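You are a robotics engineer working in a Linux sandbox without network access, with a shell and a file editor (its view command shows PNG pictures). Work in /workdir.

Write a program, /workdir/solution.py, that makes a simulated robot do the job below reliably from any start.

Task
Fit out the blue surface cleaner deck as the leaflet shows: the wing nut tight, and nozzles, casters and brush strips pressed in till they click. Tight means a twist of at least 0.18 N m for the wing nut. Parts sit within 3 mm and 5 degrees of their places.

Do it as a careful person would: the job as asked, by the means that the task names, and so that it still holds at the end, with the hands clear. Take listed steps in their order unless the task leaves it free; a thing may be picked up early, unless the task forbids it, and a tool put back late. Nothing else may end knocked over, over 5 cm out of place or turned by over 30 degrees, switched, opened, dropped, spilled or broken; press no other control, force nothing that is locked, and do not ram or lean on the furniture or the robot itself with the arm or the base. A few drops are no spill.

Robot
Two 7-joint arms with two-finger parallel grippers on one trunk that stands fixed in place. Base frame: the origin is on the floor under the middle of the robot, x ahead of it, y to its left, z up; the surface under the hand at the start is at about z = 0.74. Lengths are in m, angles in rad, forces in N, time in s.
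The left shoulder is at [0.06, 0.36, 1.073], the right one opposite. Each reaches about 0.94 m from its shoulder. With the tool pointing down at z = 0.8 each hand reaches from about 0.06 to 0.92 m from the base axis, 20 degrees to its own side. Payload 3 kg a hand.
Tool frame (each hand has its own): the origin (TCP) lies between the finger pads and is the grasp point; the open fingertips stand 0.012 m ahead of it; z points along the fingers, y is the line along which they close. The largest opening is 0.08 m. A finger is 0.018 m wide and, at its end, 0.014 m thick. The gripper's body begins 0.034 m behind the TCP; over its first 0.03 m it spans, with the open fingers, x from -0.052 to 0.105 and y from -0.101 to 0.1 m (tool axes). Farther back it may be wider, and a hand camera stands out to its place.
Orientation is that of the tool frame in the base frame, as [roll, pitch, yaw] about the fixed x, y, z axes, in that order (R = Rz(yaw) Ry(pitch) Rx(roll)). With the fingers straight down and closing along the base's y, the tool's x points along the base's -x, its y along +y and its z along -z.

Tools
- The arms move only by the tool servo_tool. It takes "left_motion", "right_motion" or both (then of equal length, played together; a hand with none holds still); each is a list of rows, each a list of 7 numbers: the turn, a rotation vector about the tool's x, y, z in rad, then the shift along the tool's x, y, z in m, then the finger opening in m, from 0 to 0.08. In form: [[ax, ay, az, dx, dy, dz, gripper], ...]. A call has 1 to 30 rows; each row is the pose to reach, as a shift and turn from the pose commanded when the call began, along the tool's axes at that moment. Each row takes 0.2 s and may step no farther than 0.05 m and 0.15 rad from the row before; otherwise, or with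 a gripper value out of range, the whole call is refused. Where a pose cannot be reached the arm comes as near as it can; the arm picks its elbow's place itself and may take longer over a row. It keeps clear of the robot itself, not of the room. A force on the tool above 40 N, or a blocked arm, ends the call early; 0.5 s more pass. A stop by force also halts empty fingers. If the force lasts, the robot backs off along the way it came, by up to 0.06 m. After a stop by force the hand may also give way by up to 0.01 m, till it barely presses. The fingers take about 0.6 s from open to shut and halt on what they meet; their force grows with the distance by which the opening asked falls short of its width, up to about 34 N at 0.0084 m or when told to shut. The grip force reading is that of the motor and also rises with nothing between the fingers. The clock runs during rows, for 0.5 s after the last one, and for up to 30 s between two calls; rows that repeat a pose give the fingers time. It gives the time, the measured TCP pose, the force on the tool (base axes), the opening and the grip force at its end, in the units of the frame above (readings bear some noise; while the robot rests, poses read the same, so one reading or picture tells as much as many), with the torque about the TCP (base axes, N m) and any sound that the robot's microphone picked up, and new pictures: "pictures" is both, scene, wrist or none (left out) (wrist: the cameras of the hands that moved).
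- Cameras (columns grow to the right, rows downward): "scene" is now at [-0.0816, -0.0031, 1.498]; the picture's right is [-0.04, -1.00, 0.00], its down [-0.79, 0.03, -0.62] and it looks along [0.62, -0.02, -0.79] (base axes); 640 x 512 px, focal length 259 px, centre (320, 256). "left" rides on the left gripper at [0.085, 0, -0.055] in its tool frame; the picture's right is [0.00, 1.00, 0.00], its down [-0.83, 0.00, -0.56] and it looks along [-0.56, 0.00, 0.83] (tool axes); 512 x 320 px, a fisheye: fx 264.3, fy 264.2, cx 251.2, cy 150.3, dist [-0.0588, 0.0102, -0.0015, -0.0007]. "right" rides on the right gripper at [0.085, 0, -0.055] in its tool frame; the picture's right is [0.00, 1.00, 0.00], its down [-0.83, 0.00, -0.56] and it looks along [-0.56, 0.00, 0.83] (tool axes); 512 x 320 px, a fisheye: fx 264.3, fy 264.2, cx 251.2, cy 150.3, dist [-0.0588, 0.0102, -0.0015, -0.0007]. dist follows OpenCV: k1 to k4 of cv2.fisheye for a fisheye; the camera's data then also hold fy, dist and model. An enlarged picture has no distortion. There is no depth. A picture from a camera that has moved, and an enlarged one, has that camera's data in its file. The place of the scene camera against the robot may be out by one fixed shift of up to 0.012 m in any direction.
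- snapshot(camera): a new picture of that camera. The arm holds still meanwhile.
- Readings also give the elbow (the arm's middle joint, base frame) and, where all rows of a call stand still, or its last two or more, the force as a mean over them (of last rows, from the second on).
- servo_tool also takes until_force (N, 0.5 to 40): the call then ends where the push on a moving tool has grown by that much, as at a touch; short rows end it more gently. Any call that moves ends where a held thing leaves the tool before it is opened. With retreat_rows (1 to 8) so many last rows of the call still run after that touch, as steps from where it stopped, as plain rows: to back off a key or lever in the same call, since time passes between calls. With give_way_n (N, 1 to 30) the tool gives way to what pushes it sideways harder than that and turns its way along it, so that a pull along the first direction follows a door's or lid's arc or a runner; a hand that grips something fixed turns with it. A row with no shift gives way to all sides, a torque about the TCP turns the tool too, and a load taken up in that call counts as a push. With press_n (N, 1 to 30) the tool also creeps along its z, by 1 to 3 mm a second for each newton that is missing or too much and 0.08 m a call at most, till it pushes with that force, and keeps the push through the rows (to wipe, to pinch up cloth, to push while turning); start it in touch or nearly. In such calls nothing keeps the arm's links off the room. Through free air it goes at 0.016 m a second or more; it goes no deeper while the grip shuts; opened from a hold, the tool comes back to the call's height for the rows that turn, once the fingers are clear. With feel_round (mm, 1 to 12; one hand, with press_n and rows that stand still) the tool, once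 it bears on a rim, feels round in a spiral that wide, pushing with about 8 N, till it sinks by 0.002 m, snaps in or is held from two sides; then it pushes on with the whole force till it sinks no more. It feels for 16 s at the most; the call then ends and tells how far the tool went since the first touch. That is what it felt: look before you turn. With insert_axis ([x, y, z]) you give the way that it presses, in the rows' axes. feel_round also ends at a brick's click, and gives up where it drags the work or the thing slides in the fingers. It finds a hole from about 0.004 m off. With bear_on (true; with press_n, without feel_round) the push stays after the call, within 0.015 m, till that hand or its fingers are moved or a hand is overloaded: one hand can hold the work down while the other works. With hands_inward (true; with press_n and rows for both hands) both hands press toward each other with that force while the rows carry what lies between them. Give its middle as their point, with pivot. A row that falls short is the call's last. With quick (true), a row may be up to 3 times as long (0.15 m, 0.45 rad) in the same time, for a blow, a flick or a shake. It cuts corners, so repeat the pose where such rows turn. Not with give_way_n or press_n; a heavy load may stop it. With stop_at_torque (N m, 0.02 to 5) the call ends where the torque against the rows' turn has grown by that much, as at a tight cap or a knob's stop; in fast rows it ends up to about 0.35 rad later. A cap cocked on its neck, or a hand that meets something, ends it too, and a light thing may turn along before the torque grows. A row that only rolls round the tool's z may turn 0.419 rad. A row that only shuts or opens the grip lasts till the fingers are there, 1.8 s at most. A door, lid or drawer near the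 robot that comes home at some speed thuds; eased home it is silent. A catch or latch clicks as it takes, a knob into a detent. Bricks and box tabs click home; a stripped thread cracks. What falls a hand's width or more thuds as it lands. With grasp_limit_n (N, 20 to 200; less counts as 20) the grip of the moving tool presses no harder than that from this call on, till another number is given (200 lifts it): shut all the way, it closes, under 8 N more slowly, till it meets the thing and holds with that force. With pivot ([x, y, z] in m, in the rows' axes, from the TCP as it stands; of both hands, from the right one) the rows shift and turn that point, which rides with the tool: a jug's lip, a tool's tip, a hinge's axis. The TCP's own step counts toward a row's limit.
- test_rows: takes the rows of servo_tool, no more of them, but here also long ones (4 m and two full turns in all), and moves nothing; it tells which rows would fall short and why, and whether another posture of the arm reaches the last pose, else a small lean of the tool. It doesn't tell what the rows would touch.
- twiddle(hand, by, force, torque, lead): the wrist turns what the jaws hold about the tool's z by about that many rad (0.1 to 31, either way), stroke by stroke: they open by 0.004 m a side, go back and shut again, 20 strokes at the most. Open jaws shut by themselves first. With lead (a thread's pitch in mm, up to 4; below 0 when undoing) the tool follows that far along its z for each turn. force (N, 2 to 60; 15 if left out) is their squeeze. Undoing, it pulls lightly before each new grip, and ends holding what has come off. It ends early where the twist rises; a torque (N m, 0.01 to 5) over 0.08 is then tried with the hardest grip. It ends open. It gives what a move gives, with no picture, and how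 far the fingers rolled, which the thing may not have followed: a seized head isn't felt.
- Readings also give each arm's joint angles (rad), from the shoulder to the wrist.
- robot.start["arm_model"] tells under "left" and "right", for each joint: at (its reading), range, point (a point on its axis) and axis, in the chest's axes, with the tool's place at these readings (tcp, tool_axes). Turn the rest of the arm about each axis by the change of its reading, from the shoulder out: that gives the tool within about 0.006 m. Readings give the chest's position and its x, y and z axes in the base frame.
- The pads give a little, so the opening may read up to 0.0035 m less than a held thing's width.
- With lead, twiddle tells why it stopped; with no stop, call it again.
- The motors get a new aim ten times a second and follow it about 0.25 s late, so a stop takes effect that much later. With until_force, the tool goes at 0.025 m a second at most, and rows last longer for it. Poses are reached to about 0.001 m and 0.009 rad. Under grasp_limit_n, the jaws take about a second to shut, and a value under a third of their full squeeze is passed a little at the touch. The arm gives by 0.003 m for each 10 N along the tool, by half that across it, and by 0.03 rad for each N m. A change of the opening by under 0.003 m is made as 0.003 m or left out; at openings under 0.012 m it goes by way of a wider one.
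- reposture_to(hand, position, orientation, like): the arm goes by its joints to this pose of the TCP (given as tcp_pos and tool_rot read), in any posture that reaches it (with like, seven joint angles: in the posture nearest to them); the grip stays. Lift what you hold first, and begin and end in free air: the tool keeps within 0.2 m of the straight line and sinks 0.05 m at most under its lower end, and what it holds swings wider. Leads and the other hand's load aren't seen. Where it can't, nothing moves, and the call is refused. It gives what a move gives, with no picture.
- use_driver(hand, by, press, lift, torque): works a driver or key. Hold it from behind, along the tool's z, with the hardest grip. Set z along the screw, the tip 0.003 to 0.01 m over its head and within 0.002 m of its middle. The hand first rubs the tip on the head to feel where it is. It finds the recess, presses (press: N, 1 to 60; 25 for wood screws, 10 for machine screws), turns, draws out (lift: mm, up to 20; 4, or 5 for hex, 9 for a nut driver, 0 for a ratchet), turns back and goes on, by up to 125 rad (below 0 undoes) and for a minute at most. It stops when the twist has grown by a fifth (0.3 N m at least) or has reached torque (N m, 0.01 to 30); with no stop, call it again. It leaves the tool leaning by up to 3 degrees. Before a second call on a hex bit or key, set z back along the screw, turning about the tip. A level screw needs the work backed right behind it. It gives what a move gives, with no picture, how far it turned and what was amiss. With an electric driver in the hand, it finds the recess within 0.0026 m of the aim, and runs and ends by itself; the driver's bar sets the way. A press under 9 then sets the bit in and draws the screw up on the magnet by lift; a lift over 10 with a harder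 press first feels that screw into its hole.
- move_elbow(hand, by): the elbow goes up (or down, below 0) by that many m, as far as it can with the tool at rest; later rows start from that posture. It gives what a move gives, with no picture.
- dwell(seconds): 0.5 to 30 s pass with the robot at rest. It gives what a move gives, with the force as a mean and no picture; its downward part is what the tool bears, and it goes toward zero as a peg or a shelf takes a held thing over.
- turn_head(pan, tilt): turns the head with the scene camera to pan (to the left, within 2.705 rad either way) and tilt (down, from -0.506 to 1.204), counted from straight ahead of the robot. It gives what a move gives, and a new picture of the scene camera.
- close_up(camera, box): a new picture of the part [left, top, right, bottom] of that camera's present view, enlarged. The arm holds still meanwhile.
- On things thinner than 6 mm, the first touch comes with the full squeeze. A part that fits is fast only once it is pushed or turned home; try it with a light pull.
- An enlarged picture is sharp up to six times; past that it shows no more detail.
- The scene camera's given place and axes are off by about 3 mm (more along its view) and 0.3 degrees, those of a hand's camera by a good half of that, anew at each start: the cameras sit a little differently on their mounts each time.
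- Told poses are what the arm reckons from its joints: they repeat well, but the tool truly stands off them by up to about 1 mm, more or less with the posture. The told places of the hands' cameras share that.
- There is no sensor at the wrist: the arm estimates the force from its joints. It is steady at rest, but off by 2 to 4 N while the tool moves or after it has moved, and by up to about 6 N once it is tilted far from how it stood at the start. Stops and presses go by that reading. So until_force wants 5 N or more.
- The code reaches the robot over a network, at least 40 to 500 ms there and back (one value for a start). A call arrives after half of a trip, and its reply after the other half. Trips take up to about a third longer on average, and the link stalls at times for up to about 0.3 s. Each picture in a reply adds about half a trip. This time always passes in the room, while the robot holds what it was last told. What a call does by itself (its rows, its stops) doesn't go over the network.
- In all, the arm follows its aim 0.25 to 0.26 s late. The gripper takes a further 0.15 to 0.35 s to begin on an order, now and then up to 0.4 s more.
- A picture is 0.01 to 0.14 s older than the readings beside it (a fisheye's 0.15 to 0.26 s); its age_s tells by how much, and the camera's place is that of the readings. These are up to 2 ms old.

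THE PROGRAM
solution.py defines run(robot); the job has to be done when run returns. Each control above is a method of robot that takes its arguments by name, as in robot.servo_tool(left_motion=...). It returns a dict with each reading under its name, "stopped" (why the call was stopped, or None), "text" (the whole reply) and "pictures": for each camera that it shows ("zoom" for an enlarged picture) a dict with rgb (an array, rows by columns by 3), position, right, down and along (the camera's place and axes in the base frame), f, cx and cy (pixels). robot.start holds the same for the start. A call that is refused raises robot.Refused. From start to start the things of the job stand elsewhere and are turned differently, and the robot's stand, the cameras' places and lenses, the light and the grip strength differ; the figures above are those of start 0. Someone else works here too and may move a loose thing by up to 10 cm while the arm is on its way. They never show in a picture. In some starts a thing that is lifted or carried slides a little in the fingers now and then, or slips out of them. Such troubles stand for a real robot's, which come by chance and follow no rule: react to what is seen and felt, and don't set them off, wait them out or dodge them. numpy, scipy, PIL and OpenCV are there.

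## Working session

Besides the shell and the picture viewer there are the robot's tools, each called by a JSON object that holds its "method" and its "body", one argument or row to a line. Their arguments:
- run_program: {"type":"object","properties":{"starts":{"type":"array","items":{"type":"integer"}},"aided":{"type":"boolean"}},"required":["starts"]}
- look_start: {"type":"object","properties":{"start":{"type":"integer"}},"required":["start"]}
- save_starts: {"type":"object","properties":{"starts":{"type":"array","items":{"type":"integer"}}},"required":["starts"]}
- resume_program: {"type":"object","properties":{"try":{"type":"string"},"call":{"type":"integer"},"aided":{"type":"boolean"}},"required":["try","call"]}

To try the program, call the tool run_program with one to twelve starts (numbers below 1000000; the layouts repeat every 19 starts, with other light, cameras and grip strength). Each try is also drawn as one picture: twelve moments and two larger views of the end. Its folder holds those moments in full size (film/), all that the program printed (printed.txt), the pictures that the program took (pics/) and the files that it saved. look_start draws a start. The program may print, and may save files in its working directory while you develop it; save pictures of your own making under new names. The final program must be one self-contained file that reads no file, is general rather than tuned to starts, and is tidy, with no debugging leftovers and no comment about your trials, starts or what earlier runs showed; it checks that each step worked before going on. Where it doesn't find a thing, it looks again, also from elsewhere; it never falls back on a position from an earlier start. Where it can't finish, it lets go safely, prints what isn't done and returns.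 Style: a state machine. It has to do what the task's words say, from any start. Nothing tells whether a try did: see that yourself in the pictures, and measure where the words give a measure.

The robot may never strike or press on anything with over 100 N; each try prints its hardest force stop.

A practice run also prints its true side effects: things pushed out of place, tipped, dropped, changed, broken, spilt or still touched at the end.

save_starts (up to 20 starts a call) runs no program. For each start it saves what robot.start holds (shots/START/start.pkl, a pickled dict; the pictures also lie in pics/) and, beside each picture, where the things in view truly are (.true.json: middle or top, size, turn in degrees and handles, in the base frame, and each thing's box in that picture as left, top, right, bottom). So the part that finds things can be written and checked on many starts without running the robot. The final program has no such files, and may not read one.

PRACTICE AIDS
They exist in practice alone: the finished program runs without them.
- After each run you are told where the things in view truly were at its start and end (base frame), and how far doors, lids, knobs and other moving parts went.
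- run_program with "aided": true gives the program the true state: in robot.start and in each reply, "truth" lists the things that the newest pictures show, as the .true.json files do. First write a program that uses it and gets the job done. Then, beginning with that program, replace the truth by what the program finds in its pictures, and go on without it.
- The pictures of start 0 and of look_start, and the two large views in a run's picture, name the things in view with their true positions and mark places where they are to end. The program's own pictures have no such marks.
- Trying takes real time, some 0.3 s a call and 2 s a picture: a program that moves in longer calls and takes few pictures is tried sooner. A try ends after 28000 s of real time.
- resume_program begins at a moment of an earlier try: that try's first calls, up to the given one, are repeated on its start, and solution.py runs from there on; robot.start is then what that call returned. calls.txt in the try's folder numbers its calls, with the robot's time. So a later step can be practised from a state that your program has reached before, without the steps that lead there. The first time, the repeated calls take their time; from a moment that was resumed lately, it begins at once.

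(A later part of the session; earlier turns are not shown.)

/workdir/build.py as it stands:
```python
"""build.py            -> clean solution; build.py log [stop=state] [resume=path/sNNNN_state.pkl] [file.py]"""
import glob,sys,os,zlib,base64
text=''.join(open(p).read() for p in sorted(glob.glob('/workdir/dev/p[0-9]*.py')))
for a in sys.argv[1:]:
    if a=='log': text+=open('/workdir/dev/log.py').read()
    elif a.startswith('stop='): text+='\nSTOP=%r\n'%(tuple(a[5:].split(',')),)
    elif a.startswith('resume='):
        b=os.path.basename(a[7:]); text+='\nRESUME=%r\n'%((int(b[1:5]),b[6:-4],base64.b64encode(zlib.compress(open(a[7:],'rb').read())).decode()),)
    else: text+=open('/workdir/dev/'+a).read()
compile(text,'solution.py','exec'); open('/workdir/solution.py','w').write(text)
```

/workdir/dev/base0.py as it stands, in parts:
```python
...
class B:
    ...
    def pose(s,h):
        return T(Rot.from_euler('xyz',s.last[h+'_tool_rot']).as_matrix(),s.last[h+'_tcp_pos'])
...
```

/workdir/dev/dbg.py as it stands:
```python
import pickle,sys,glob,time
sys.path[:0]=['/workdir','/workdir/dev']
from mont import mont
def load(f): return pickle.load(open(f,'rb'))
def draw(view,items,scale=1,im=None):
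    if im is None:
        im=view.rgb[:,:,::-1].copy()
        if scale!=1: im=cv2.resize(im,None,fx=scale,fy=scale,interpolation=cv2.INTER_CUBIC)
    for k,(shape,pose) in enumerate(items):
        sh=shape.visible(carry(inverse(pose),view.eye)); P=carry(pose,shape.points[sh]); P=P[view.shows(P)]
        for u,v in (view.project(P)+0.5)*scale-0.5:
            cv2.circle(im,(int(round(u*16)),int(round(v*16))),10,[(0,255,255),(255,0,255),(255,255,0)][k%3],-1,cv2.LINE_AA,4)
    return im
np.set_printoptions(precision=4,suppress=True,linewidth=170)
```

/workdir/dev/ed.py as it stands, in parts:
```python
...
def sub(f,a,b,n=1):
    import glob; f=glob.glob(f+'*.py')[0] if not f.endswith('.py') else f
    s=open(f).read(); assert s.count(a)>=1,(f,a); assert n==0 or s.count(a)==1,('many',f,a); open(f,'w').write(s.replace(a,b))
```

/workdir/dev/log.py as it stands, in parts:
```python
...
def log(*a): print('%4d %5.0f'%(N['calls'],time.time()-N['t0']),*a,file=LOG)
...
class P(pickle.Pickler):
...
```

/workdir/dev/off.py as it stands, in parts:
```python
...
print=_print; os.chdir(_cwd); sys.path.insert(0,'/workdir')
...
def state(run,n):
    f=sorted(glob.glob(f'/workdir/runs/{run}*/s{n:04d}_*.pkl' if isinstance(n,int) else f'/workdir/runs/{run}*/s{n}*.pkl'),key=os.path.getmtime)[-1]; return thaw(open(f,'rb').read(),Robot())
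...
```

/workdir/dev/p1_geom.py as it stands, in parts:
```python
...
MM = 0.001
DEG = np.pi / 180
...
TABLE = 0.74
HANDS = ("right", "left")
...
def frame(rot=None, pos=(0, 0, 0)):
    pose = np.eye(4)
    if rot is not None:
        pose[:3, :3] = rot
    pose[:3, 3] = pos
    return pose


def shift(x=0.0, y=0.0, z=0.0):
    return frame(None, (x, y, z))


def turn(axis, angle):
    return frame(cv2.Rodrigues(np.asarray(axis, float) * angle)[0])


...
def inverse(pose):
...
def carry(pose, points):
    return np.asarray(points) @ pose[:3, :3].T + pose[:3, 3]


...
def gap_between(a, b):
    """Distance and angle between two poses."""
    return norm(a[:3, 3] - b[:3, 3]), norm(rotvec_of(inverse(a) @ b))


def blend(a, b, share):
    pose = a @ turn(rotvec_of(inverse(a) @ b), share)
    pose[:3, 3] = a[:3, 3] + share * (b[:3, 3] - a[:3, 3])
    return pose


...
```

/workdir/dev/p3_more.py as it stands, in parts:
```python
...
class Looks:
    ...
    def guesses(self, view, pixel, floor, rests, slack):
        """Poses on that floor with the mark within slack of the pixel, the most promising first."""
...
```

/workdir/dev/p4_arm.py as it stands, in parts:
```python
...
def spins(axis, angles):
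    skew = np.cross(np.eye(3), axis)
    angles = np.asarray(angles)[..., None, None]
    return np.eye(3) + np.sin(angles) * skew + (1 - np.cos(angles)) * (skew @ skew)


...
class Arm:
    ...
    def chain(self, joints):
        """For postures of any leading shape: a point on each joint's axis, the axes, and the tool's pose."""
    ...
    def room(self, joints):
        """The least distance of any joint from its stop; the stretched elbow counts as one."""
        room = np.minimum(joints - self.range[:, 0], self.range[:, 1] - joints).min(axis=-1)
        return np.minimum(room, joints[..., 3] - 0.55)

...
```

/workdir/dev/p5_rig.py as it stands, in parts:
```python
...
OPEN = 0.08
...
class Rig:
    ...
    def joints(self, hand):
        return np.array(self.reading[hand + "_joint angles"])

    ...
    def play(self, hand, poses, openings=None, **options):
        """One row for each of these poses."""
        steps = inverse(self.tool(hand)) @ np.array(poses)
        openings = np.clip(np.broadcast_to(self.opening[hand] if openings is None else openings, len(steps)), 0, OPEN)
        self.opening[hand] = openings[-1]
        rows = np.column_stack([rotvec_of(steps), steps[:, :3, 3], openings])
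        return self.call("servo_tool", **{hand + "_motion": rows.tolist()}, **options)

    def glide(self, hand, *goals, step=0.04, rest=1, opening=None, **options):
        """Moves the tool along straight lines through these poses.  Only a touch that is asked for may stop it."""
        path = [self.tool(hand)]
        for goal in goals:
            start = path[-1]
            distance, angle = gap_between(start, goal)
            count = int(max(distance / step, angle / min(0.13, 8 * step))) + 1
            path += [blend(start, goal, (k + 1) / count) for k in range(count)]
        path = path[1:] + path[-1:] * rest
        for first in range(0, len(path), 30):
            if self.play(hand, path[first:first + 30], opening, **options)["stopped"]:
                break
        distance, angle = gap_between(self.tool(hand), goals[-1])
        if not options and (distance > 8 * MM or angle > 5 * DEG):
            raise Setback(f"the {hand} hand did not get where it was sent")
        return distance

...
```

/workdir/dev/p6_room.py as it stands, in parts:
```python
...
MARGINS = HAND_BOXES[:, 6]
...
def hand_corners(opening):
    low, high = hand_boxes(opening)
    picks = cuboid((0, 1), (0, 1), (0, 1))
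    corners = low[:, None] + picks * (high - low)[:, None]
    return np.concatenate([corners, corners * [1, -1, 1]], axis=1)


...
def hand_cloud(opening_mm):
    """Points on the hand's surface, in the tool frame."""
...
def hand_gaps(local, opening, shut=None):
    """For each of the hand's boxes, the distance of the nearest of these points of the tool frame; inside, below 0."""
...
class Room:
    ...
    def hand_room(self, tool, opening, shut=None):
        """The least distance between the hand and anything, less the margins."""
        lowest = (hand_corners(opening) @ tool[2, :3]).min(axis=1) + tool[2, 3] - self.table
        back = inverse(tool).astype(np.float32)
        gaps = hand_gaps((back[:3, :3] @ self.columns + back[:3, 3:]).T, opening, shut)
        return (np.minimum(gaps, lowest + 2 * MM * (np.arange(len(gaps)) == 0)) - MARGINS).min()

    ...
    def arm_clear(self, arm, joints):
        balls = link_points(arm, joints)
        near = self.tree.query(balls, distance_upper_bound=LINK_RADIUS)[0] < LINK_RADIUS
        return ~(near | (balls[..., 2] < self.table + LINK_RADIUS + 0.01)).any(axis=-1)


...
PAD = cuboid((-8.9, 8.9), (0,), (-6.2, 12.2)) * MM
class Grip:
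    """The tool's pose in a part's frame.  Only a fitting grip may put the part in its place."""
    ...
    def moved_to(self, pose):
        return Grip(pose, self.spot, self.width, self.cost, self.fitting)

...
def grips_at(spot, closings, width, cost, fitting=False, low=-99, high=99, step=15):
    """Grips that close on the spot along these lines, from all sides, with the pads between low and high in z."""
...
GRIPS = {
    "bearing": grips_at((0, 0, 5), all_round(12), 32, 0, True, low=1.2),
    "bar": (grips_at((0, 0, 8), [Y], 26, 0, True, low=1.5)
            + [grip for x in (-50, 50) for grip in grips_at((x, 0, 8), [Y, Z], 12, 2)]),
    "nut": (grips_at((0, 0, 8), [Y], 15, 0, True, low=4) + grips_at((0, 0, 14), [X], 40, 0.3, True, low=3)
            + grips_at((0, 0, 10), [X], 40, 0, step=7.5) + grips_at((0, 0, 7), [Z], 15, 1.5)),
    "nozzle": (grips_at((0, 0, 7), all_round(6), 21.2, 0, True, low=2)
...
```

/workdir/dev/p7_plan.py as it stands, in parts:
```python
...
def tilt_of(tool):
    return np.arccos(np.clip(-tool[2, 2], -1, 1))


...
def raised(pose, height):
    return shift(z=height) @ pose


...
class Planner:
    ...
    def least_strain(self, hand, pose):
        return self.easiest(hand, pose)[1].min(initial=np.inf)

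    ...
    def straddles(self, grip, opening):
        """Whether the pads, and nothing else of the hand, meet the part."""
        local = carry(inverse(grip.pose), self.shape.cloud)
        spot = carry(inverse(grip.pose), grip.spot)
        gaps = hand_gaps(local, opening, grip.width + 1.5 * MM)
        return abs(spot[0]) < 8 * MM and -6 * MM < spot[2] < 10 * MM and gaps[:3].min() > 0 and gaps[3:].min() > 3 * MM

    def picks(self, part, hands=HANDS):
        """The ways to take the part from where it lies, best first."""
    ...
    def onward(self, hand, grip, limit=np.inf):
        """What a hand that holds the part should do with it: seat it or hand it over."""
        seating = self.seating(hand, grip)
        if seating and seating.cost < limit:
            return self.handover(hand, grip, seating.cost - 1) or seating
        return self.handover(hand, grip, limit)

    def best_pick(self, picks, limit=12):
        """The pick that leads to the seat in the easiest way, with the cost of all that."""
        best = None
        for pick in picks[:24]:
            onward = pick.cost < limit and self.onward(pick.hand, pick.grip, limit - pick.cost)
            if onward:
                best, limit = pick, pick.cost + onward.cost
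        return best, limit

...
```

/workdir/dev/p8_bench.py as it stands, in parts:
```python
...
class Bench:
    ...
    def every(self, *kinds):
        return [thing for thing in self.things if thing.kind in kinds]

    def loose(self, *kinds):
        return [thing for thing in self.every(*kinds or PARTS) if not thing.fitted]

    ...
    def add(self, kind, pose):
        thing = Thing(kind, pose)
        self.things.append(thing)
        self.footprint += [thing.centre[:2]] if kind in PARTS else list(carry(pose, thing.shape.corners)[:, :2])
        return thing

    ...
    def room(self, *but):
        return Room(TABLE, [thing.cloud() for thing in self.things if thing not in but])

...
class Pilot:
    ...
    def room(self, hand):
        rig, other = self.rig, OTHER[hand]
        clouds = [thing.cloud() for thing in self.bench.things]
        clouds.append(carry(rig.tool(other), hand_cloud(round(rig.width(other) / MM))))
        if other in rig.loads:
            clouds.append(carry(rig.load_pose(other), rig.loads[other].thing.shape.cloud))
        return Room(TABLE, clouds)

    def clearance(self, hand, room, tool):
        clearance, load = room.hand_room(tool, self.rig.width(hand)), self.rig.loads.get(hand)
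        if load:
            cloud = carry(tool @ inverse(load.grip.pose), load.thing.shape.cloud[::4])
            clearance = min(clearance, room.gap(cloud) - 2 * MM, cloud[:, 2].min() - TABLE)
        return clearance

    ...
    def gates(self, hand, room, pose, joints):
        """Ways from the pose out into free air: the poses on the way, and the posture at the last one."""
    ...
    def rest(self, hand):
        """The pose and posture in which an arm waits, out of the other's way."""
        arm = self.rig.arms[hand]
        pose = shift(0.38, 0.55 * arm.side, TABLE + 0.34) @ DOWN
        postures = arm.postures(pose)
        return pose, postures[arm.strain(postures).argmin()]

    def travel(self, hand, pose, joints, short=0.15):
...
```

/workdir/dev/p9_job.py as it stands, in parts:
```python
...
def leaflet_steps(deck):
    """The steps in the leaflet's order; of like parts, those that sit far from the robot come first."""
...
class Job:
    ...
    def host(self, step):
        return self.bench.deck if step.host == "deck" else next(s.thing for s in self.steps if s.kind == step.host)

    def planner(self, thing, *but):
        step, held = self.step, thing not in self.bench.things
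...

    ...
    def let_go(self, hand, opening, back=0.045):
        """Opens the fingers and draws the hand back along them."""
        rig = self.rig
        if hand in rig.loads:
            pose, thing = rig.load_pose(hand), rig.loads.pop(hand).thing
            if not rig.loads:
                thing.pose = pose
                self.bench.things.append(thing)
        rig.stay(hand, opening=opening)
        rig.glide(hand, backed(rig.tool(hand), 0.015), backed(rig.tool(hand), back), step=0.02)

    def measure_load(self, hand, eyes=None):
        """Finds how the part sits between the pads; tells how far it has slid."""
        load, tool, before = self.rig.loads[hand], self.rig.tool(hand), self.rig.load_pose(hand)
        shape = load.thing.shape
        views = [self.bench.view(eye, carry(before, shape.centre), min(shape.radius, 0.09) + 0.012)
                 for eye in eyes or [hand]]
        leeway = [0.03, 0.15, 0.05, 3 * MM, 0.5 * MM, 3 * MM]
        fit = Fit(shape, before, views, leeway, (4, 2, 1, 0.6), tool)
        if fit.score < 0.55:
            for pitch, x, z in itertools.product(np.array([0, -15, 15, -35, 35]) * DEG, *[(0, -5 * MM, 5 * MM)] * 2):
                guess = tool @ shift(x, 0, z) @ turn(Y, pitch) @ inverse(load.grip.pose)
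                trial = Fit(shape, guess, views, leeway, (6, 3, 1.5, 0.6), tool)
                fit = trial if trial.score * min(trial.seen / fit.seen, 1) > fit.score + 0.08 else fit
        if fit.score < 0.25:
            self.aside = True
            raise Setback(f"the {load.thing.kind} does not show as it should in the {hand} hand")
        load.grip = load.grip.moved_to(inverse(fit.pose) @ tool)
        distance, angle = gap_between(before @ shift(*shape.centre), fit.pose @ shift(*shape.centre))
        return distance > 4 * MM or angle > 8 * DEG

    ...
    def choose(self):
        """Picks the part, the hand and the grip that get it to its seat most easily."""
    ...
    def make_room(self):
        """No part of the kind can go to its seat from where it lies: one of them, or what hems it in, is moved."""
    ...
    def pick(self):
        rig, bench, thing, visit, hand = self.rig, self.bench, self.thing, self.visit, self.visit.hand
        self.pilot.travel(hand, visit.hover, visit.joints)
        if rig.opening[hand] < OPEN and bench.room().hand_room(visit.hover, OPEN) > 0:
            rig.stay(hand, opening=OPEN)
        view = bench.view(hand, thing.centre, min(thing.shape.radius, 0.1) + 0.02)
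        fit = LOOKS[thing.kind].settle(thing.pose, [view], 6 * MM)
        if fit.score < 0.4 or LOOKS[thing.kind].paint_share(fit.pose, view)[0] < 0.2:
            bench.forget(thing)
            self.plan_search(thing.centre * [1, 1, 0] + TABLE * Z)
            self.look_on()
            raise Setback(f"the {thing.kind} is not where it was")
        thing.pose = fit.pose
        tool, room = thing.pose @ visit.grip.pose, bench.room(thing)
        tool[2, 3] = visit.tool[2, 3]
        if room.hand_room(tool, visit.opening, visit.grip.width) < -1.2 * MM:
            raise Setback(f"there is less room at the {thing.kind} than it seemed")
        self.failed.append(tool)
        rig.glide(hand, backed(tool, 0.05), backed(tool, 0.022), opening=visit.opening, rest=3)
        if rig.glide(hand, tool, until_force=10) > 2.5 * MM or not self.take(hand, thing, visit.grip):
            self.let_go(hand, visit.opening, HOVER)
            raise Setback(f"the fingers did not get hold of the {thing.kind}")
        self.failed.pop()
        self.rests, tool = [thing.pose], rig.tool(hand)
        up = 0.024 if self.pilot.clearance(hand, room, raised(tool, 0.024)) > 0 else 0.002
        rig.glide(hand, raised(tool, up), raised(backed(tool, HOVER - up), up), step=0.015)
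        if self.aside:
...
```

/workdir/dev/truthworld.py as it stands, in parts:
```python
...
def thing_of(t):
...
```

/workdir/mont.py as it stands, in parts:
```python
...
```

```bash
cd /workdir/dev; cat log.py off.py ed.py sv.py; cat ../vs.py
```

```text
# ================================================================ development layer
import pickle,time,base64,zlib,sys,traceback
np.set_printoptions(precision=3,suppress=True,linewidth=200)
LOG=open('log.txt','w',buffering=1); N=dict(calls=0,pics=0,t0=time.time())
def log(*a): print('%4d %5.0f'%(N['calls'],time.time()-N['t0']),*a,file=LOG)
_print=print
def print(*a,**k):
    _print(*a,**k)
    if 'file' not in k: log('##',*a)
def draw(view,items):
    im=view.rgb[:,:,::-1].copy()
    for k,(shape,pose) in enumerate(items):
        sh=shape.visible(carry(inverse(pose),view.eye)); P=carry(pose,shape.points[sh]); P=P[view.shows(P,shape)]
        for u,v in view.project(P): cv2.circle(im,(int(round(u*16)),int(round(v*16))),10,[(0,255,255),(255,0,255),(255,255,0)][k%3],-1,cv2.LINE_AA,4)
    return im
NAMES={id(s):k for k,s in SHAPES.items()}
FITS=[]; VIEWS=[]
def flush():
    for n,v in VIEWS:
        best={}
        for f,shape in FITS:
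            if any(m.view is v for m in f.matches):
                q=getattr(f,'merit',f.score)
                if id(shape) not in best or q>best[id(shape)][0]: best[id(shape)]=(q,f,shape)
        B=sorted(best.values(),key=lambda b:-b[0])[:2]
        im=draw(v,[(b[2],b[1].pose) for b in B]); txt=' '.join('%s %.2f/%.2f/%.2f'%(NAMES.get(id(b[2])),b[0],b[1].score,b[1].seen) for b in B)
        cv2.putText(im,'%d %s'%(n,txt),(3,16),0,.55,(255,255,255),3); cv2.putText(im,'%d %s'%(n,txt),(3,16),0,.55,(0,0,0),1)
        cv2.imwrite('v%04d.jpg'%n,im); log('     view',n,txt,*[carry(b[1].pose,b[2].centre).round(4) for b in B[:1]])
        pickle.dump(dict(f=v.f,cx=v.middle[0]+.5,cy=v.middle[1]+.5,pose=v.pose,png=cv2.imencode('.png',v.rgb)[1],screens=[(NAMES.get(id(s)) or s.opening,p) for s,p in v.screens],fits=[(NAMES.get(id(b[2])),b[1].pose) for b in B]),open('v%04d.pkl'%n,'wb'))
    FITS.clear(); VIEWS.clear()
def wrap(cls,name):
    def deco(g):
        f=getattr(cls,name); w=lambda *a,**k:g(f,*a,**k); w.__name__=name; setattr(cls,name,w)
    return deco
_hs=hand_shape
def hand_shape(o): s=_hs(o); s.opening=o; return s
@wrap(Fit,'__init__')
def _(f,s,shape,*a,**k): f(s,shape,*a,**k); FITS.append((s,shape))
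@wrap(Bench,'view')
def _(f,s,*a): v=f(s,*a); VIEWS.append((N['calls'],v)); return v
@wrap(Bench,'head_view')
def _(f,s,*a): v=f(s,*a); VIEWS.append((N['calls'],v)); return v
@wrap(Bench,'add')
def _(f,s,k,p): t=f(s,k,p); log('   + ',k,t.centre,'yaw %.0f'%(yaw_of(p)/DEG),'z',p[2,:3].round(1)); return t
@wrap(Bench,'forget')
def _(f,s,t): log('   - ',t.kind,t.centre); f(s,t)
@wrap(Rig,'call')
def _(f,s,c,**k):
    if c!='close_up': flush()
    t=s.reading['clock']; N['calls']+=1
    try: return f(s,c,**k)
    except s.robot.Refused as e: log('     REFUSED',c,e); raise
    finally:
        r=s.reading
        if c not in('close_up','turn_head'):
            o={a:b for a,b in k.items() if 'motion' not in a and a not in('position','orientation','like','hand','insert_axis')}
            h=k.get('hand') or ('left' if 'left_motion' in k else 'right')
            extra=[l for l in r.get('text','').split('\n') if l and not l.startswith(('left','right','chest','head','clock','stops so','stopped in'))]
            log('      ',c[:5],h[0],o or '','dt %.1f'%(r['clock']-t),np.array(r[h+'_tcp_pos']).round(4).tolist(),'F',r[h+'_ft_force'],'Tz',r[h+'_ft_torque'][2],'w',r[h+'_grip_width'],'j7',r[h+'_joint angles'][6],(r['stopped'] or '')[:95],*extra)
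@wrap(Job,'height_over')
def _(f,s,h,seat):
    d=inverse(seat)@s.rig.load_pose(h); z=f(s,h,seat); log('     over %.1f'%(z/MM),(d[:2,3]/MM).round(1),(rotvec_of(d)/DEG).round(1)); return z
@wrap(Job,'measure_load')
def _(f,s,h,*a):
    A=s.rig.load_pose(h); T=inverse(s.rig.tool(h)); r=f(s,h,*a); B=s.rig.load_pose(h); c=s.rig.loads[h].thing.shape.centre
    log('     in hand',((carry(T@B,c)-carry(T@A,c))/MM).round(1),(rotvec_of(T@B@inverse(T@A))/DEG).round(1)); return r
@wrap(Job,'sight_seat')
def _(f,s,h,seat): r=f(s,h,seat); log('     seat moved',((r-seat)[:3,3]/MM).round(1)); return r
@wrap(Pilot,'aim')
def _(f,s,p,e): r=f(s,p,e); log('   aim',(p-s.bench.deck.pose[:3,3]).round(2),r); return r
class P(pickle.Pickler):
    def persistent_id(s,o):
        if isinstance(o,Shape): return NAMES[id(o)]
        if type(o).__name__=='Robot': return 'robot'
    def reducer_override(s,o):
        if type(o).__name__ in CLS and not isinstance(o,type): return (list,(),None,iter(['@obj',type(o).__name__,o.__dict__]))
        return NotImplemented
CLS=('Job','Rig','Bench','Pilot','Thing','Load','Grip','Visit','Handover','Step','Arm','Shove')
def revive(o,seen):
    if id(o) in seen: return seen[id(o)]
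    if isinstance(o,list) and o and isinstance(o[0],str) and o[0]=='@obj':
        r=seen[id(o)]=object.__new__(globals()[o[1]]); r.__dict__.update({k:revive(v,seen) for k,v in o[2].items()}); return r
    if isinstance(o,list): r=seen[id(o)]=[]; r.extend(revive(v,seen) for v in o); return r
    if isinstance(o,dict): r=seen[id(o)]={}; r.update({k:revive(v,seen) for k,v in o.items()}); return r
    return o
def thaw(data,robot):
    import io
    U=type('U',(pickle.Unpickler,),dict(persistent_load=lambda s,p:robot if p=='robot' else SHAPES[p]))
    return revive(U(io.BytesIO(data)).load(),{})
STATES='prepare find_deck survey next_step search choose make_room pick route hand_over lay_down seat tighten recover final_check give_up finish shove'.split()
def state_wrap(name):
    def g(f,s):
        flush(); v=s.visit; info=''
        if name in('pick','seat','shove'): info=(s.thing.kind,v.hand,'tilt %.0f'%(tilt_of(v.tool)/DEG),'cost %.1f'%v.cost,'at',v.tool[:3,3].round(3).tolist(),'spot',(v.grip.spot/MM).round().tolist(),'w %.0f'%(v.grip.width/MM),'aside' if s.aside else '')
        if name=='hand_over': info=('cost %.1f'%s.handover.cost,'spot',(s.handover.taker.grip.spot/MM).round().tolist(),'w %.0f'%(s.handover.taker.grip.width/MM))
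        log('==',name,*info)
        s.rig.reading={k:x for k,x in s.rig.reading.items() if k not in('pictures','truth')}
        s.rig.lenses={c:dict(p,rgb=np.zeros(p['rgb'].shape[:2]+(0,))) for c,p in s.rig.lenses.items()}
        P(open('s%04d_%s.pkl'%(N['calls'],name),'wb')).dump(s)
        if name in STOP: return None
        try: return f(s)
        finally: flush()
    if hasattr(Job,name): wrap(Job,name)(g)
for name in STATES: state_wrap(name)
STOP=(); RESUME=None
def run(robot):
    try: run2(robot)
    except Exception as e:
        log(traceback.format_exc()); tb=[f for f in traceback.extract_tb(e.__traceback__) if f.name not in('_','g','<lambda>')]
        _print('CRASH',repr(e)[:150],[(f.name,f.lineno) for f in tb[-3:]],tb[-1].line[:120])
def run2(robot):
    if RESUME:
        N['calls'],name,data=RESUME; job=thaw(zlib.decompress(base64.b64decode(data)),robot); job.run(getattr(job,name))
    else: job=Job(robot); job.run()
    log('end clock',job.rig.reading['clock'])
import glob,os,sys,pickle,time
_cwd=os.getcwd(); os.makedirs('/tmp/off',exist_ok=True); os.chdir('/tmp/off')
for _f in sorted(glob.glob('/workdir/dev/p[0-9]*.py')): exec(compile(open(_f).read(),_f,'exec'))
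_src=open('/workdir/dev/log.py').read()
exec(_src[:_src.index('@wrap(Fit')]); exec(_src[_src.index('class P('):_src.index('STATES=')])
print=_print; os.chdir(_cwd); sys.path.insert(0,'/workdir')
from mont import mont
class Robot:
    class Refused(Exception): pass
def state(run,n):
    f=sorted(glob.glob(f'/workdir/runs/{run}*/s{n:04d}_*.pkl' if isinstance(n,int) else f'/workdir/runs/{run}*/s{n}*.pkl'),key=os.path.getmtime)[-1]; return thaw(open(f,'rb').read(),Robot())
def getview(run,n):
    d=pickle.load(open(glob.glob(f'/workdir/runs/{run}*/v{n:04d}.pkl')[0],'rb')); d['rgb']=cv2.imdecode(d['png'],1)
    v=View(d,d['pose'],[(SHAPES[s] if isinstance(s,str) else hand_shape(s),p) for s,p in d['screens']]); v.fits=d['fits']; return v
import os; os.chdir('/workdir/dev')
def sub(f,a,b,n=1):
    import glob; f=glob.glob(f+'*.py')[0] if not f.endswith('.py') else f
    s=open(f).read(); assert s.count(a)>=1,(f,a); assert n==0 or s.count(a)==1,('many',f,a); open(f,'w').write(s.replace(a,b))
exec(open('/workdir/dev/load.py').read())
exec(open('/workdir/dev/truthworld.py').read())
def survey(n):
    return load(sorted(glob.glob(f'/workdir/runs/*_start{n}/survey.pkl'))[-1])
def bgr(s): return np.ascontiguousarray(s['rgb'][:,:,::-1])
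def world(l):
    L=load('/workdir/dev/truths.pkl')[l%19]; out=[t for t in map(thing_of,L) if t]
    for t in L:
        if t['name']=='leaflet': out.append(Thing('leaflet',shift(*t['centre'][:2],.74)@turn(Z,(t['yaw']+90)*DEG)@shift(-.096)))
    return out
import sys,glob,cv2
from mont import mont
run=sys.argv[1]; ims=[cv2.imread(glob.glob(f'/workdir/runs/{run}*/v{int(n):04d}.jpg')[0]) for n in sys.argv[2:]]
ims=[cv2.resize(i,(512,512)) for i in ims]; mont(ims,'/workdir/v/a.png',min(4,len(ims)),.8 if len(ims)>3 else 1)
```

```bash
cd /workdir; grep -E "==|##|in hand|REFUSED" runs/029_start0/log.txt | cut -c1-170 | tail -42; echo; grep -E "==|##|in hand|REFUSED" runs/029_start1/log.txt | cut -c1-170 | sed -n '18,34p'; cat dev/truthworld.py dev/load.py
```

```text
  79   144 == seat bearing left tilt 1 cost 0.0 at [0.515, -0.069, 0.804] spot [0.0, 0.0, 5.0] w 32 
  83   152      in hand [-0.2 -0.   0.1] [ 0.  -0.1  0.1]
  90   161 ## bearing fitted
  90   161 == next_step
  90   161 == choose
  90   162 == pick bar right tilt 30 cost 1.0 at [0.57, -0.439, 0.757] spot [0.0, 0.0, 8.0] w 26 
 103   177      in hand [-1.  -0.   1.1] [-0.5  2.4 -0.1]
 103   177 == route
 103   177 == seat bar right tilt 28 cost 1.7 at [0.515, -0.07, 0.819] spot [0.0, 0.0, 8.0] w 26 
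 105   181      REFUSED reposture_to it found no way there; nothing moved
 106   182      REFUSED reposture_to it found no way there; nothing moved
 108   183      REFUSED reposture_to it found no way there; nothing moved
 116   194      in hand [-0.5 -0.   0.2] [0.4 1.  0.3]
 123   205 ## bar fitted
 123   205 == next_step
 123   205 == choose
 123   208 == make_room
 123   209 == pick nut right tilt 15 cost 0.4 at [0.401, -0.32, 0.756] spot [0.0, 0.0, 10.0] w 40 aside
 132   221 == lay_down
 146   248 == choose
 146   250 == pick nut right tilt 22 cost 0.5 at [0.732, -0.332, 0.756] spot [0.0, 0.0, 10.0] w 40 
 156   264 ## pick: the right hand did not get where it was sent
 156   264 == recover
 156   264 == choose
 156   267 == pick nut right tilt 0 cost 1.5 at [0.734, -0.332, 0.754] spot [0.0, 0.0, 7.0] w 15 
 169   284      in hand [ 0.  -0.2 -0. ] [-0.4 -3.8 -3.2]
 169   284 == route
 169   285 == hand_over cost 4.1 spot [0.0, 0.0, 14.0] w 40
 171   290 ## hand_over: the nut has slipped out of the right hand
 171   290 == recover
 171   290 == choose
 171   290 == search
 176   297 == choose
 176   298 == make_room
 176   307 == pick nut right tilt 25 cost 9.4 at [0.699, -0.128, 0.759] spot [0.0, 0.0, 7.0] w 15 aside
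 185   323 ## pick: the fingers did not get hold of the nut
 185   323 == recover
 185   323 == choose
 185   323 == make_room
 185   332 == give_up
 185   332 == finish
 185   332 ## not done: nut, nozzle, nozzle, caster, caster, caster, caster, strip, strip, strip, strip

  83   173 ## bearing fitted
  83   173 == next_step
  83   173 == choose
  83   173 == pick bar right tilt 0 cost 0.0 at [0.551, -0.436, 0.754] spot [0.0, 0.0, 8.0] w 26 
  94   188      in hand [-0.2  0.2 -0.6] [ 0.  0. -0.]
  94   188 == route
  94   188 == seat bar right tilt 0 cost 0.0 at [0.465, -0.02, 0.814] spot [0.0, 0.0, 8.0] w 26 
  98   199      in hand [-0.1  0.   0. ] [-0.  -0.2 -0. ]
 105   212 ## bar fitted
 105   212 == next_step
 105   212 == choose
 105   215 == pick nut right tilt 2 cost 3.0 at [0.32, -0.453, 0.754] spot [0.0, 0.0, 7.0] w 15 
 105   215 ## pick: the right arm finds no clear way
 105   215 == recover
 105   215 == choose
 105   218 == pick nut right tilt 2 cost 3.0 at [0.32, -0.453, 0.754] spot [0.0, 0.0, 7.0] w 15 
 105   218 ## pick: the right arm finds no clear way
KINDS={'ball bearing':'bearing','spray bar':'bar','wing nut':'nut','cleaner nozzle':'nozzle','stem caster':'caster','brush strip':'strip','cleaner deck':'deck','parts block':'block'}
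def thing_of(t):
    k=KINDS.get(t['name'])
    if not k: return None
    yaw,tilt=t['yaw']*DEG,t['tilt']*DEG
    R=turn(Z,yaw)@turn(X,tilt)
    if k=='nozzle' and t['tilt']>45: R=turn(Z,yaw-np.pi/2)@turn(X,tilt)
    if k=='strip': R=turn(Z,yaw+STRIPYAW)
    if k=='deck': return Thing(k,shift(*t['centre'][:2],0.74)@R)
    return Thing(k,shift(*t['centre'])@R@shift(*-SHAPES[k].centre))
STRIPYAW=np.pi/2
import glob
for _f in sorted(glob.glob('/workdir/dev/p[0-9]*.py')): exec(compile(open(_f).read(),_f,'exec'))
exec(open('/workdir/dev/dbg.py').read())
```

```bash
cd /workdir; cat > /tmp/a.py <<'E'
exec(open('/workdir/dev/off.py').read())
j=state('029_start0','0123_choose'); t=j.bench.loose('nut')[0]; p=j.planner(t)
print(t.pose.round(3), 'fitting',[(round(g.width/MM),round(tilt_of(g.pose)/DEG)) for g in p.fitting])
for k in p.picks(t.pose): print(k.hand,round(tilt_of(k.tool)/DEG),k.grip.width,(k.grip.spot/MM).round(),k.grip.fitting,round(tilt_of(k.grip.pose)/DEG),round(k.cost,1))
for g in GRIPS['nut']:
    tool=t.pose@g.pose
    if g.fitting and tilt_of(tool)<62*DEG: 
        tips = carry(tool, hand_corners(g.width + 8 * MM)[0])[:, 2].min(); tool=raised(tool,max(TABLE+1.2*MM-tips,0)); g2=g.moved_to(inverse(t.pose)@tool)
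        print('F',g.width,round(tilt_of(tool)/DEG),round(tilt_of(g.pose)/DEG),round(tool[2,1],2),round(p.room.hand_room(tool,g.width+.01,g.width)/MM,1),p.straddles(g2,g.width+.01),(carry(inverse(g2.pose),g.spot)/MM).round(1),[round(p.least_strain(h,tool),1) for h in HANDS])
E
python /tmp/a.py; sed -n '/146   250 == pick/,/156   264 ## /p' runs/029_start0/log.txt | cut -c1-200
```

```text
[[ 0.233  0.005 -0.972  0.411]
 [ 0.972  0.019  0.233 -0.322]
 [ 0.02  -1.    -0.     0.747]
 [ 0.     0.     0.     1.   ]] fitting [(15, 0), (15, 0), (40, 0), (40, 0), (15, 15), (15, 15), (15, 15), (15, 15), (40, 15), (40, 15), (40, 15), (40, 15), (15, 30), (15, 30), (15, 30), (15, 30), (40, 30), (40, 30), (40, 30), (40, 30), (15, 45), (15, 45), (15, 45), (15, 45), (40, 45), (40, 45), (40, 45), (40, 45)]
right 15 0.04 [ 0.  0. 10.] False 105 0.4
right 23 0.04 [ 0.  0. 10.] False 112 0.4
right 15 0.04 [ 0.  0. 10.] False 105 0.4
right 30 0.04 [ 0.  0. 10.] False 120 0.5
right 8 0.04 [ 0.  0. 10.] False 98 0.6
right 8 0.04 [ 0.  0. 10.] False 98 0.6
right 15 0.04 [ 0.  0. 14.] False 105 0.7
right 15 0.04 [ 0.  0. 14.] False 105 0.7
left 8 0.04 [ 0.  0. 10.] False 82 0.7
left 8 0.04 [ 0.  0. 10.] False 82 0.7
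left 1 0.04 [ 0.  0. 10.] False 90 0.8
left 1 0.04 [ 0.  0. 10.] False 90 0.8
right 30 0.04 [ 0.  0. 14.] False 120 0.8
right 1 0.04 [ 0.  0. 10.] False 90 0.8
right 1 0.04 [ 0.  0. 10.] False 90 0.9
right 8 0.04 [ 0.  0. 10.] False 82 1.0
left 8 0.04 [ 0.  0. 10.] False 98 1.0
left 8 0.04 [ 0.  0. 10.] False 98 1.0
left 1 0.04 [ 0.  0. 14.] False 90 1.1
left 1 0.04 [ 0.  0. 14.] False 90 1.1
right 8 0.04 [ 0.  0. 10.] False 82 1.1
right 1 0.04 [ 0.  0. 14.] False 90 1.2
right 1 0.04 [ 0.  0. 14.] False 90 1.2
F 0.04 60 30 0.02 -56.4 True [ 5.3 -0.2  7.7] [np.float64(1.7), np.float64(2.1)]
F 0.04 60 30 -0.02 -25.0 True [-5.3  0.2  7.7] [np.float64(1.7), np.float64(1.0)]
F 0.04 45 45 0.02 -25.1 True [ 4.  -0.2  9.5] [np.float64(2.1), np.float64(1.0)]
F 0.04 45 45 -0.02 -25.0 True [-4.   0.2  9.5] [np.float64(2.1), np.float64(0.7)]
 146   250 == pick nut right tilt 22 cost 0.5 at [0.732, -0.332, 0.756] spot [0.0, 0.0, 10.0] w 40 
 147   254        servo r  dt 6.4 [0.7517, -0.2976, 0.9801] F [1.5, 2.1, -2.7] Tz -0.06 w 0.0801 j7 -0.82 
 148   255        repos r  dt 2.4 [0.7511, -0.308, 0.9678] F [1.3, 1.7, 0.3] Tz -0.09 w 0.0801 j7 -2.035 
 149   257        repos r  dt 2.5 [0.7538, -0.3255, 0.9793] F [0.6, 1.8, 0.0] Tz -0.05 w 0.0801 j7 -3.248 
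 150   258        servo r  dt 1.8 [0.7544, -0.3263, 0.8118] F [0.2, 1.3, 0.2] Tz 0.05 w 0.0801 j7 -3.196 
 151   259      view 151 nut 0.56/0.56/1.00 [ 0.731 -0.333  0.748]
 152   260        servo r  dt 1.9 [0.7397, -0.33, 0.7762] F [0.0, 0.9, 0.3] Tz -0.25 w 0.0559 j7 -3.168 
 153   260        servo r {'until_force': 10} dt 1.7 [0.73, -0.3325, 0.7567] F [1.5, 2.7, 0.7] Tz 0.01 w 0.0559 j7 -3.154 
 154   262        servo r  dt 1.9 [0.7323, -0.3318, 0.7621] F [0.7, 0.8, 9.0] Tz -0.03 w 0.023 j7 -3.157 
 155   263        servo r  dt 2.2 [0.7329, -0.3321, 0.7649] F [1.4, 1.9, 1.0] Tz 0.13 w 0.0558 j7 -3.15 
 156   264        servo r  dt 1.6 [0.752, -0.3255, 0.8123] F [-0.1, 0.6, -0.5] Tz -0.01 w 0.0558 j7 -3.187 
 156   264 ## pick: the right hand did not get where it was sent
```

```bash
cd /workdir; grep -E "view.*nut" runs/029_start0/log.txt | cut -c1-100
```

```text
  29    55      view 26 nut 0.30/0.32/1.00 [ 0.478 -0.437  0.748]
  29    55      view 28 nut 0.67/0.67/1.00 [ 0.401 -0.32   0.747]
  37    74      view 35 nut 0.27/0.28/1.00 [ 0.668 -0.437  0.75 ]
 128   216      view 128 nut 0.91/0.91/1.00 [ 0.402 -0.32   0.747]
 146   248      view 145 nut 0.72/0.72/1.00 [ 0.732 -0.332  0.748]
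 151   259      view 151 nut 0.56/0.56/1.00 [ 0.731 -0.333  0.748]
 164   278      view 164 nut 0.64/0.64/1.00 [ 0.728 -0.331  0.748]
 169   284      view 169 nut 0.69/0.69/0.85 [ 0.727 -0.332  0.807]
 176   297      view 175 nut 0.67/0.67/1.00 [ 0.702 -0.134  0.748]
 180   318      view 180 nut 0.68/0.70/1.00 [ 0.703 -0.133  0.747]
```

```bash
cd /workdir; python vs.py 029_start0 128 151 164 169
```

```text
(no output)
```

View /workdir/v/a.png

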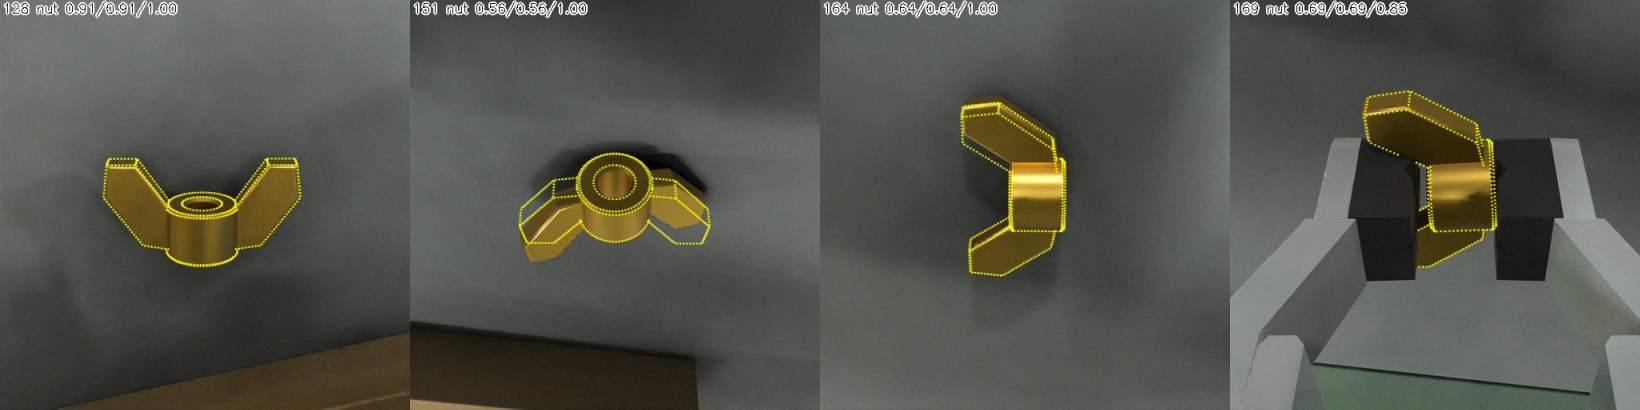

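```bash
cd /workdir; cat > /tmp/a.py <<'E'
exec(open('/workdir/dev/off.py').read())
def bh(giving,taking):
    out=[]
    for moving, still in ((taking, giving), (giving, taking)):
        cloud = carry(inverse(moving.pose) @ still.pose, hand_cloud(round(still.width / MM)))
        for back in (0, 0.012, 0.03):
            gaps = hand_gaps(cloud + back * Z, moving.width + 9 * MM, moving.width)-MARGINS
            out.append((round(gaps.min()/MM,1),'t' if moving is taking else 'g',int(gaps.argmin()),back))
    return min(out)
fit=[g for g in GRIPS['nut'] if g.fitting and g.width<.02]
for zs in (10,14,17):
  for pitch in (0,15,30,45):
    res=[]
    for flip in (0,1):
        along=spins(X,pitch*DEG)@Y; across=X*(1-2*flip); rot=np.column_stack([np.cross(across,along),across,along])
        tcp=np.array([0,0,zs])*MM; low=(carry(frame(rot,tcp),PAD)[:,1]).max(); tcp[1]+=6.3*MM-low
        g=Grip(frame(rot,tcp),tcp,.04,0,False)
        r=sorted([(bh(g,t),round(tilt_of(t.pose)/DEG)) for t in fit],reverse=True)[0]; res.append(r)
    print(zs,pitch,res)
E
python /tmp/a.py
```

```text
10 0 [((np.float64(-16.8), 'g', 8, 0), 30), ((np.float64(-16.6), 't', 3, 0), 30)]
10 15 [((np.float64(-8.8), 'g', 8, 0), 45), ((np.float64(-3.8), 'g', 5, 0), 0)]
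10 30 [((np.float64(-8.8), 'g', 6, 0), 45), ((np.float64(8.5), 't', 1, 0), 0)]
10 45 [((np.float64(8.1), 'g', 6, 0), 0), ((np.float64(8.5), 't', 1, 0), 0)]
14 0 [((np.float64(-16.8), 'g', 8, 0), 30), ((np.float64(-15.9), 'g', 5, 0), 30)]
14 15 [((np.float64(-8.8), 'g', 8, 0), 45), ((np.float64(-6.7), 't', 3, 0), 45)]
14 30 [((np.float64(-8.8), 'g', 6, 0), 45), ((np.float64(7.5), 'g', 5, 0), 0)]
14 45 [((np.float64(5.3), 'g', 6, 0), 0), ((np.float64(8.3), 't', 2, 0), 0)]
17 0 [((np.float64(-16.8), 'g', 8, 0), 30), ((np.float64(-16.0), 'g', 4, 0), 30)]
17 15 [((np.float64(-8.8), 'g', 8, 0), 45), ((np.float64(-8.8), 't', 3, 0), 45)]
17 30 [((np.float64(-8.8), 'g', 6, 0), 45), ((np.float64(4.6), 'g', 5, 0), 0)]
17 45 [((np.float64(3.2), 'g', 6, 0), 0), ((np.float64(8.1), 't', 2, 0), 0)]
```

```bash
cd /workdir; cat > /tmp/a.py <<'E'
exec(open('/workdir/dev/off.py').read())
j=state('029_start1','0105_pick'); v=j.visit; P=j.pilot; hand=v.hand
room=P.room(hand); here,now=j.rig.tool(hand),j.rig.joints(hand)
print(here.round(2),now,v.hover.round(2),v.joints)
outs, ins = list(P.gates(hand, room, here, now)), list(P.gates(hand, room, v.hover, v.joints))
print(len(outs),len(ins)); print([o[1].round(2) for o in outs[:2]],[o[1].round(2) for o in ins[:2]], P.rest(hand)[1])
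arm=j.rig.arms[hand]; print(arm.range)
for e in ((outs[0][1],ins[0][1]),(P.rest(hand)[1],ins[0][1])):
    ps=np.linspace(*e,20); T=arm.chain(ps)[2]; print(T[:,2,3].round(2),room.arm_clear(arm,ps)*1,[round(P.clearance(hand,room,t),2) for t in T])
E
python /tmp/a.py
```

```text
[[-0.01 -1.    0.    0.46]
 [-1.    0.01  0.   -0.02]
 [-0.   -0.   -1.    0.86]
 [ 0.    0.    0.    1.  ]] [ 0.681  0.297  0.017  2.306 -0.005  0.534 -0.862] [[-0.23 -0.97  0.02  0.32]
 [-0.97  0.23  0.03 -0.46]
 [-0.04 -0.01 -1.    0.81]
 [ 0.    0.    0.    1.  ]] [ 0.255  0.325 -0.834  2.642 -2.344 -0.392  0.492]
16 0
[array([ 0.68,  0.05,  0.02,  2.25,  0.  ,  0.83, -0.86]), array([ 0.68, -0.11,  0.02,  2.46,  0.01,  0.79, -0.87])] [] [-0.489 -0.555 -0.043  2.59  -0.025  1.107 -0.514]
[[-2.862  2.862]
 [-1.728  1.728]
 [-2.862  2.862]
 [ 0.105  3.037]
 [-2.862  2.862]
 [-0.576  3.124]
 [-3.648  2.077]]Traceback (most recent call last):
  File "/tmp/a.py", line 8, in <module>
    for e in ((outs[0][1],ins[0][1]),(P.rest(hand)[1],ins[0][1])):
                          ~~~^^^
IndexError: list index out of range
```

```bash
cd /workdir/dev; python - <<'E'
from ed import *
sub('p6','''    "nut": (grips_at((0, 0, 8), [Y], 15, 0, True, low=4) + grips_at((0, 0, 14), [X], 40, 0.3, True, low=3)
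            + grips_at((0, 0, 10), [X], 40, 0, step=7.5) + grips_at((0, 0, 7), [Z], 15, 1.5)),''','''    "nut": (grips_at((0, 0, 8), [Y], 15, 0, True, low=4) + grips_at((0, 0, 16), [X], 40, 0.3, True, step=7.5)
            + grips_at((0, 0, 7), [Z], 15, 1.5)),''')
sub('p4','''        """The least distance of any joint from its stop; the stretched elbow counts as one."""
        room = np.minimum(joints - self.range[:, 0], self.range[:, 1] - joints).min(axis=-1)
        return np.minimum(room, joints[..., 3] - 0.55)''','''        """The least distance of any joint from its stop; a stretched elbow and a wrist bent back count as stops."""
        room = np.minimum(joints - self.range[:, 0], self.range[:, 1] - joints).min(axis=-1)
        return np.min([room, joints[..., 3] - 0.55, joints[..., 5] + 0.15], axis=0)''')
sub('p7','for pick in picks[:24]:','for pick in picks:')
E
cat > /workdir/dev/feas3.py <<'E'
exec(open('/workdir/dev/off.py').read()); exec(open('/workdir/dev/truthworld.py').read())
TR=pickle.load(open('/workdir/dev/truths.pkl','rb'))
def job_for(l):
    j=state('029_start0','0123_choose'); b=j.bench; b.things=[]; b.footprint=[]
    for t in TR[l]:
        if t['name']=='leaflet': b.add('leaflet',shift(*t['centre'][:2],.74)@turn(Z,(t['yaw']+90)*DEG)@shift(-.096))
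        elif thing_of(t): th=thing_of(t); b.add(th.kind,th.pose)
    b.deck=b.every('deck')[0]; j.steps=leaflet_steps(b.deck.pose); return j
def fit(j,t): t.pose=j.host(j.step).pose@j.step.seat; t.fitted=True; j.step.thing=t
if __name__=='__main__' and len(sys.argv)>1 and sys.argv[1]!='x':
  for l in map(int,sys.argv[1:]):
    j=job_for(l); out=[]; t0=time.time()
    for j.step in j.steps:
        j.failed=[]; t1=time.time(); s=j.choose()
        if s.__name__=='pick':
            o=j.planner(j.thing).onward(j.visit.hand,j.visit.grip); out.append('%s%s%.0f'%(j.step.kind[:3],'H' if isinstance(o,Handover) else 'S',o.cost+j.visit.cost))
        else:
            s=j.make_room()
            if s.__name__=='pick': out.append('%s[aside %.0f]'%(j.step.kind.upper(),j.visit.cost))
            else: out.append(j.step.kind.upper()+'!!'); j.thing=j.bench.loose(j.step.kind)[0]
        if time.time()-t1>10: out[-1]+='(%.0fs)'%(time.time()-t1)
        fit(j,j.thing)
    print(l,*out,'%.0fs'%(time.time()-t0),flush=True)
E
cd /workdir; export OMP_NUM_THREADS=1 OPENBLAS_NUM_THREADS=1; (python dev/feas3.py 0 1 2 3 4 5 6 7 8 9 > /tmp/f1 2>&1 & python dev/feas3.py 10 11 12 13 14 15 16 17 18 > /tmp/f2 2>&1; wait); cat /tmp/f1 /tmp/f2
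```

```text
0 beaS1 barS0 nutH5 nozH2 nozH2 casH3 casH3 CASTER[aside 0](25s) CASTER[aside 2](15s) strS0 strS0 strS0 strH10 78s
1 beaS1 barS0 nutH7 nozH2 nozH3 casH2 casH3 casH11 CASTER[aside 2] strS0 strS0 strS1 strS6 39s
2 beaS1 barS0 nutH2 nozH2 NOZZLE[aside 0] casH3 casH2 casH2 casH10 strS0 strS0 strS0 STRIP[aside 8](13s) 52s
3 beaS0 barS0 nutH3 nozH2 NOZZLE[aside 0] casH7 casH2 casH3 CASTER[aside 2] strS0 strS1 strS0 STRIP!!(15s) 47s
4 beaS0 BAR[aside 2] nutH3 nozH2 nozH2 casH3 casH11 casH2 casH12 strH8 strS4 strS0 STRIP[aside 4](13s) 47s
5 beaS0 barS0 nutH5 nozH2 nozH2 casH3 casH2 casH10 casH11 strS0 strS0 strS0 STRIP!!(16s) 59s
6 beaS0 barS0 nutH7 nozH2 nozH2 casH8 casH2 casH10 CASTER[aside 4](16s) strS4 strS0 strS0 STRIP!!(15s) 66s
7 beaS0 barS1 nutH7 nozH2 nozH3 casH2 casH2 CASTER[aside 1] CASTER[aside 2] strS0 strS0 strS1 strH10 51s
8 BEARING[aside 4](15s) barS0 NUT[aside 2] nozH3 nozH3 casH2 casH3 casH2 casH10 strS1 strS0 strS0 STRIP[aside 9](12s) 60s
9 beaS0 barS0 nutH3 nozH2 nozH2 casH3 casH3 casH11 casH10 strS0 strS0 strS0 STRIP[aside 2](14s) 63s
10 BEARING[aside 1](12s) barS0 nutH7 nozH2 nozH2 casH2 casH3 CASTER[aside 1](26s) CASTER[aside 2](17s) strS0 strS0 strS0 strH8 87s
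11 beaS0 barS0 nutH3 nozH2 NOZZLE[aside 0] casH2 casH2 casH3 CASTER[aside 2] strS0 strS0 strS0 strH7 38s
12 BEARING[aside 5](13s) barS0 nutH5 nozH2 NOZZLE[aside 0] casH3 casH2 casH3 CASTER[aside 1] strS0 strS0 strS0 STRIP!!(13s) 58s
13 beaS0 barS0 NUT[aside 3] nozH3 NOZZLE[aside 1] casH2 casH2 casH2 casH2 strS0 strS0 strS0 STRIP!!(14s) 46s
14 beaS0 barS0 nutH5 nozH2 NOZZLE[aside 2] casH2 casH2 casH3 CASTER[aside 1] strS0 strS0 strS0 strH8 51s
15 beaS3 barS0 NUT[aside 0] nozH2 NOZZLE[aside 2] casH2 casH2 casH2 casH12 strS0 strS0 strS0 STRIP!!(14s) 50s
16 BEARING!!(15s) BAR[aside 2] nutH6 nozH2 NOZZLE[aside 3] casS0 casH8 casH2 CASTER[aside 2] strS1 strS0 strS0 STRIP[aside 2](12s) 57s
17 BEARING!!(22s) barS0 nutH3 nozH3 NOZZLE[aside 3](10s) casH2 casH11 CASTER[aside 1] CASTER[aside 2](11s) strS0 strS0 strS0 STRIP!!(12s) 93s
18 beaS1 barS0 nutH5 nozH2 nozH3 casS0 casH2 casH3 CASTER[aside 1] strS0 strS0 strS0 STRIP!!(14s) 48s
```

```bash
cd /workdir/dev; python - <<'E'
from ed import *
sub('p5','''        distance, angle = gap_between(self.tool(hand), goals[-1])
        if not options and (distance > 8 * MM or angle > 5 * DEG):''','''        if not options and 2.5 * MM < gap_between(self.tool(hand), goals[-1])[0] < 0.02:
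            self.play(hand, [blend(self.tool(hand), goals[-1], share) for share in (0.5, 1, 1)])
        distance, angle = gap_between(self.tool(hand), goals[-1])
        if not options and (distance > 8 * MM or angle > 5 * DEG):''')
sub('p9','''        self.pilot.travel(hand, visit.hover, visit.joints)
        if rig.opening[hand] < OPEN and''','''        self.failed.append(visit.tool)
        self.pilot.travel(hand, visit.hover, visit.joints)
        if rig.opening[hand] < OPEN and''')
sub('p9','''        self.failed.append(tool)
        rig.glide''','''        rig.glide''')
sub('p9','''            for pitch, x, z in itertools.product(np.array([0, -15, 15, -35, 35]) * DEG, *[(0, -5 * MM, 5 * MM)] * 2):
                guess = tool @ shift(x, 0, z) @ turn(Y, pitch) @ inverse(load.grip.pose)
''','''            guesses = [before @ turn(Z, spin * DEG) for spin in (-15, 15) if shape.radius < 0.03]
            for pitch, x, z in itertools.product(np.array([0, -15, 15, -35, 35]) * DEG, *[(0, -5 * MM, 5 * MM)] * 2):
                guesses.append(tool @ shift(x, 0, z) @ turn(Y, pitch) @ inverse(load.grip.pose))
            for guess in guesses:
''')
E
cd /workdir; python build.py log
cat > /workdir/lg.sh <<'E'
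#!/bin/bash
# lg.sh RUN [from-call] [to-call] : brief log
awk -v a=${2:-0} -v b=${3:-99999} '$1>=a && $1<=b' /workdir/runs/$1*/log.txt | grep -E "== (pick|hand_over|seat|lay_down|make_room|search|shove|tighten|give_up)|##|Error" | cut -c1-150 | sed 's/  */ /g'
E
cat > /workdir/ll.sh <<'E'
#!/bin/bash
awk -v a=${2:-0} -v b=${3:-99999} '$1>=a && $1<=b' /workdir/runs/$1*/log.txt | cut -c1-5,12-215 | sed 's/  */ /g'
E
chmod +x lg.sh ll.sh
```

```text
(no output)
```

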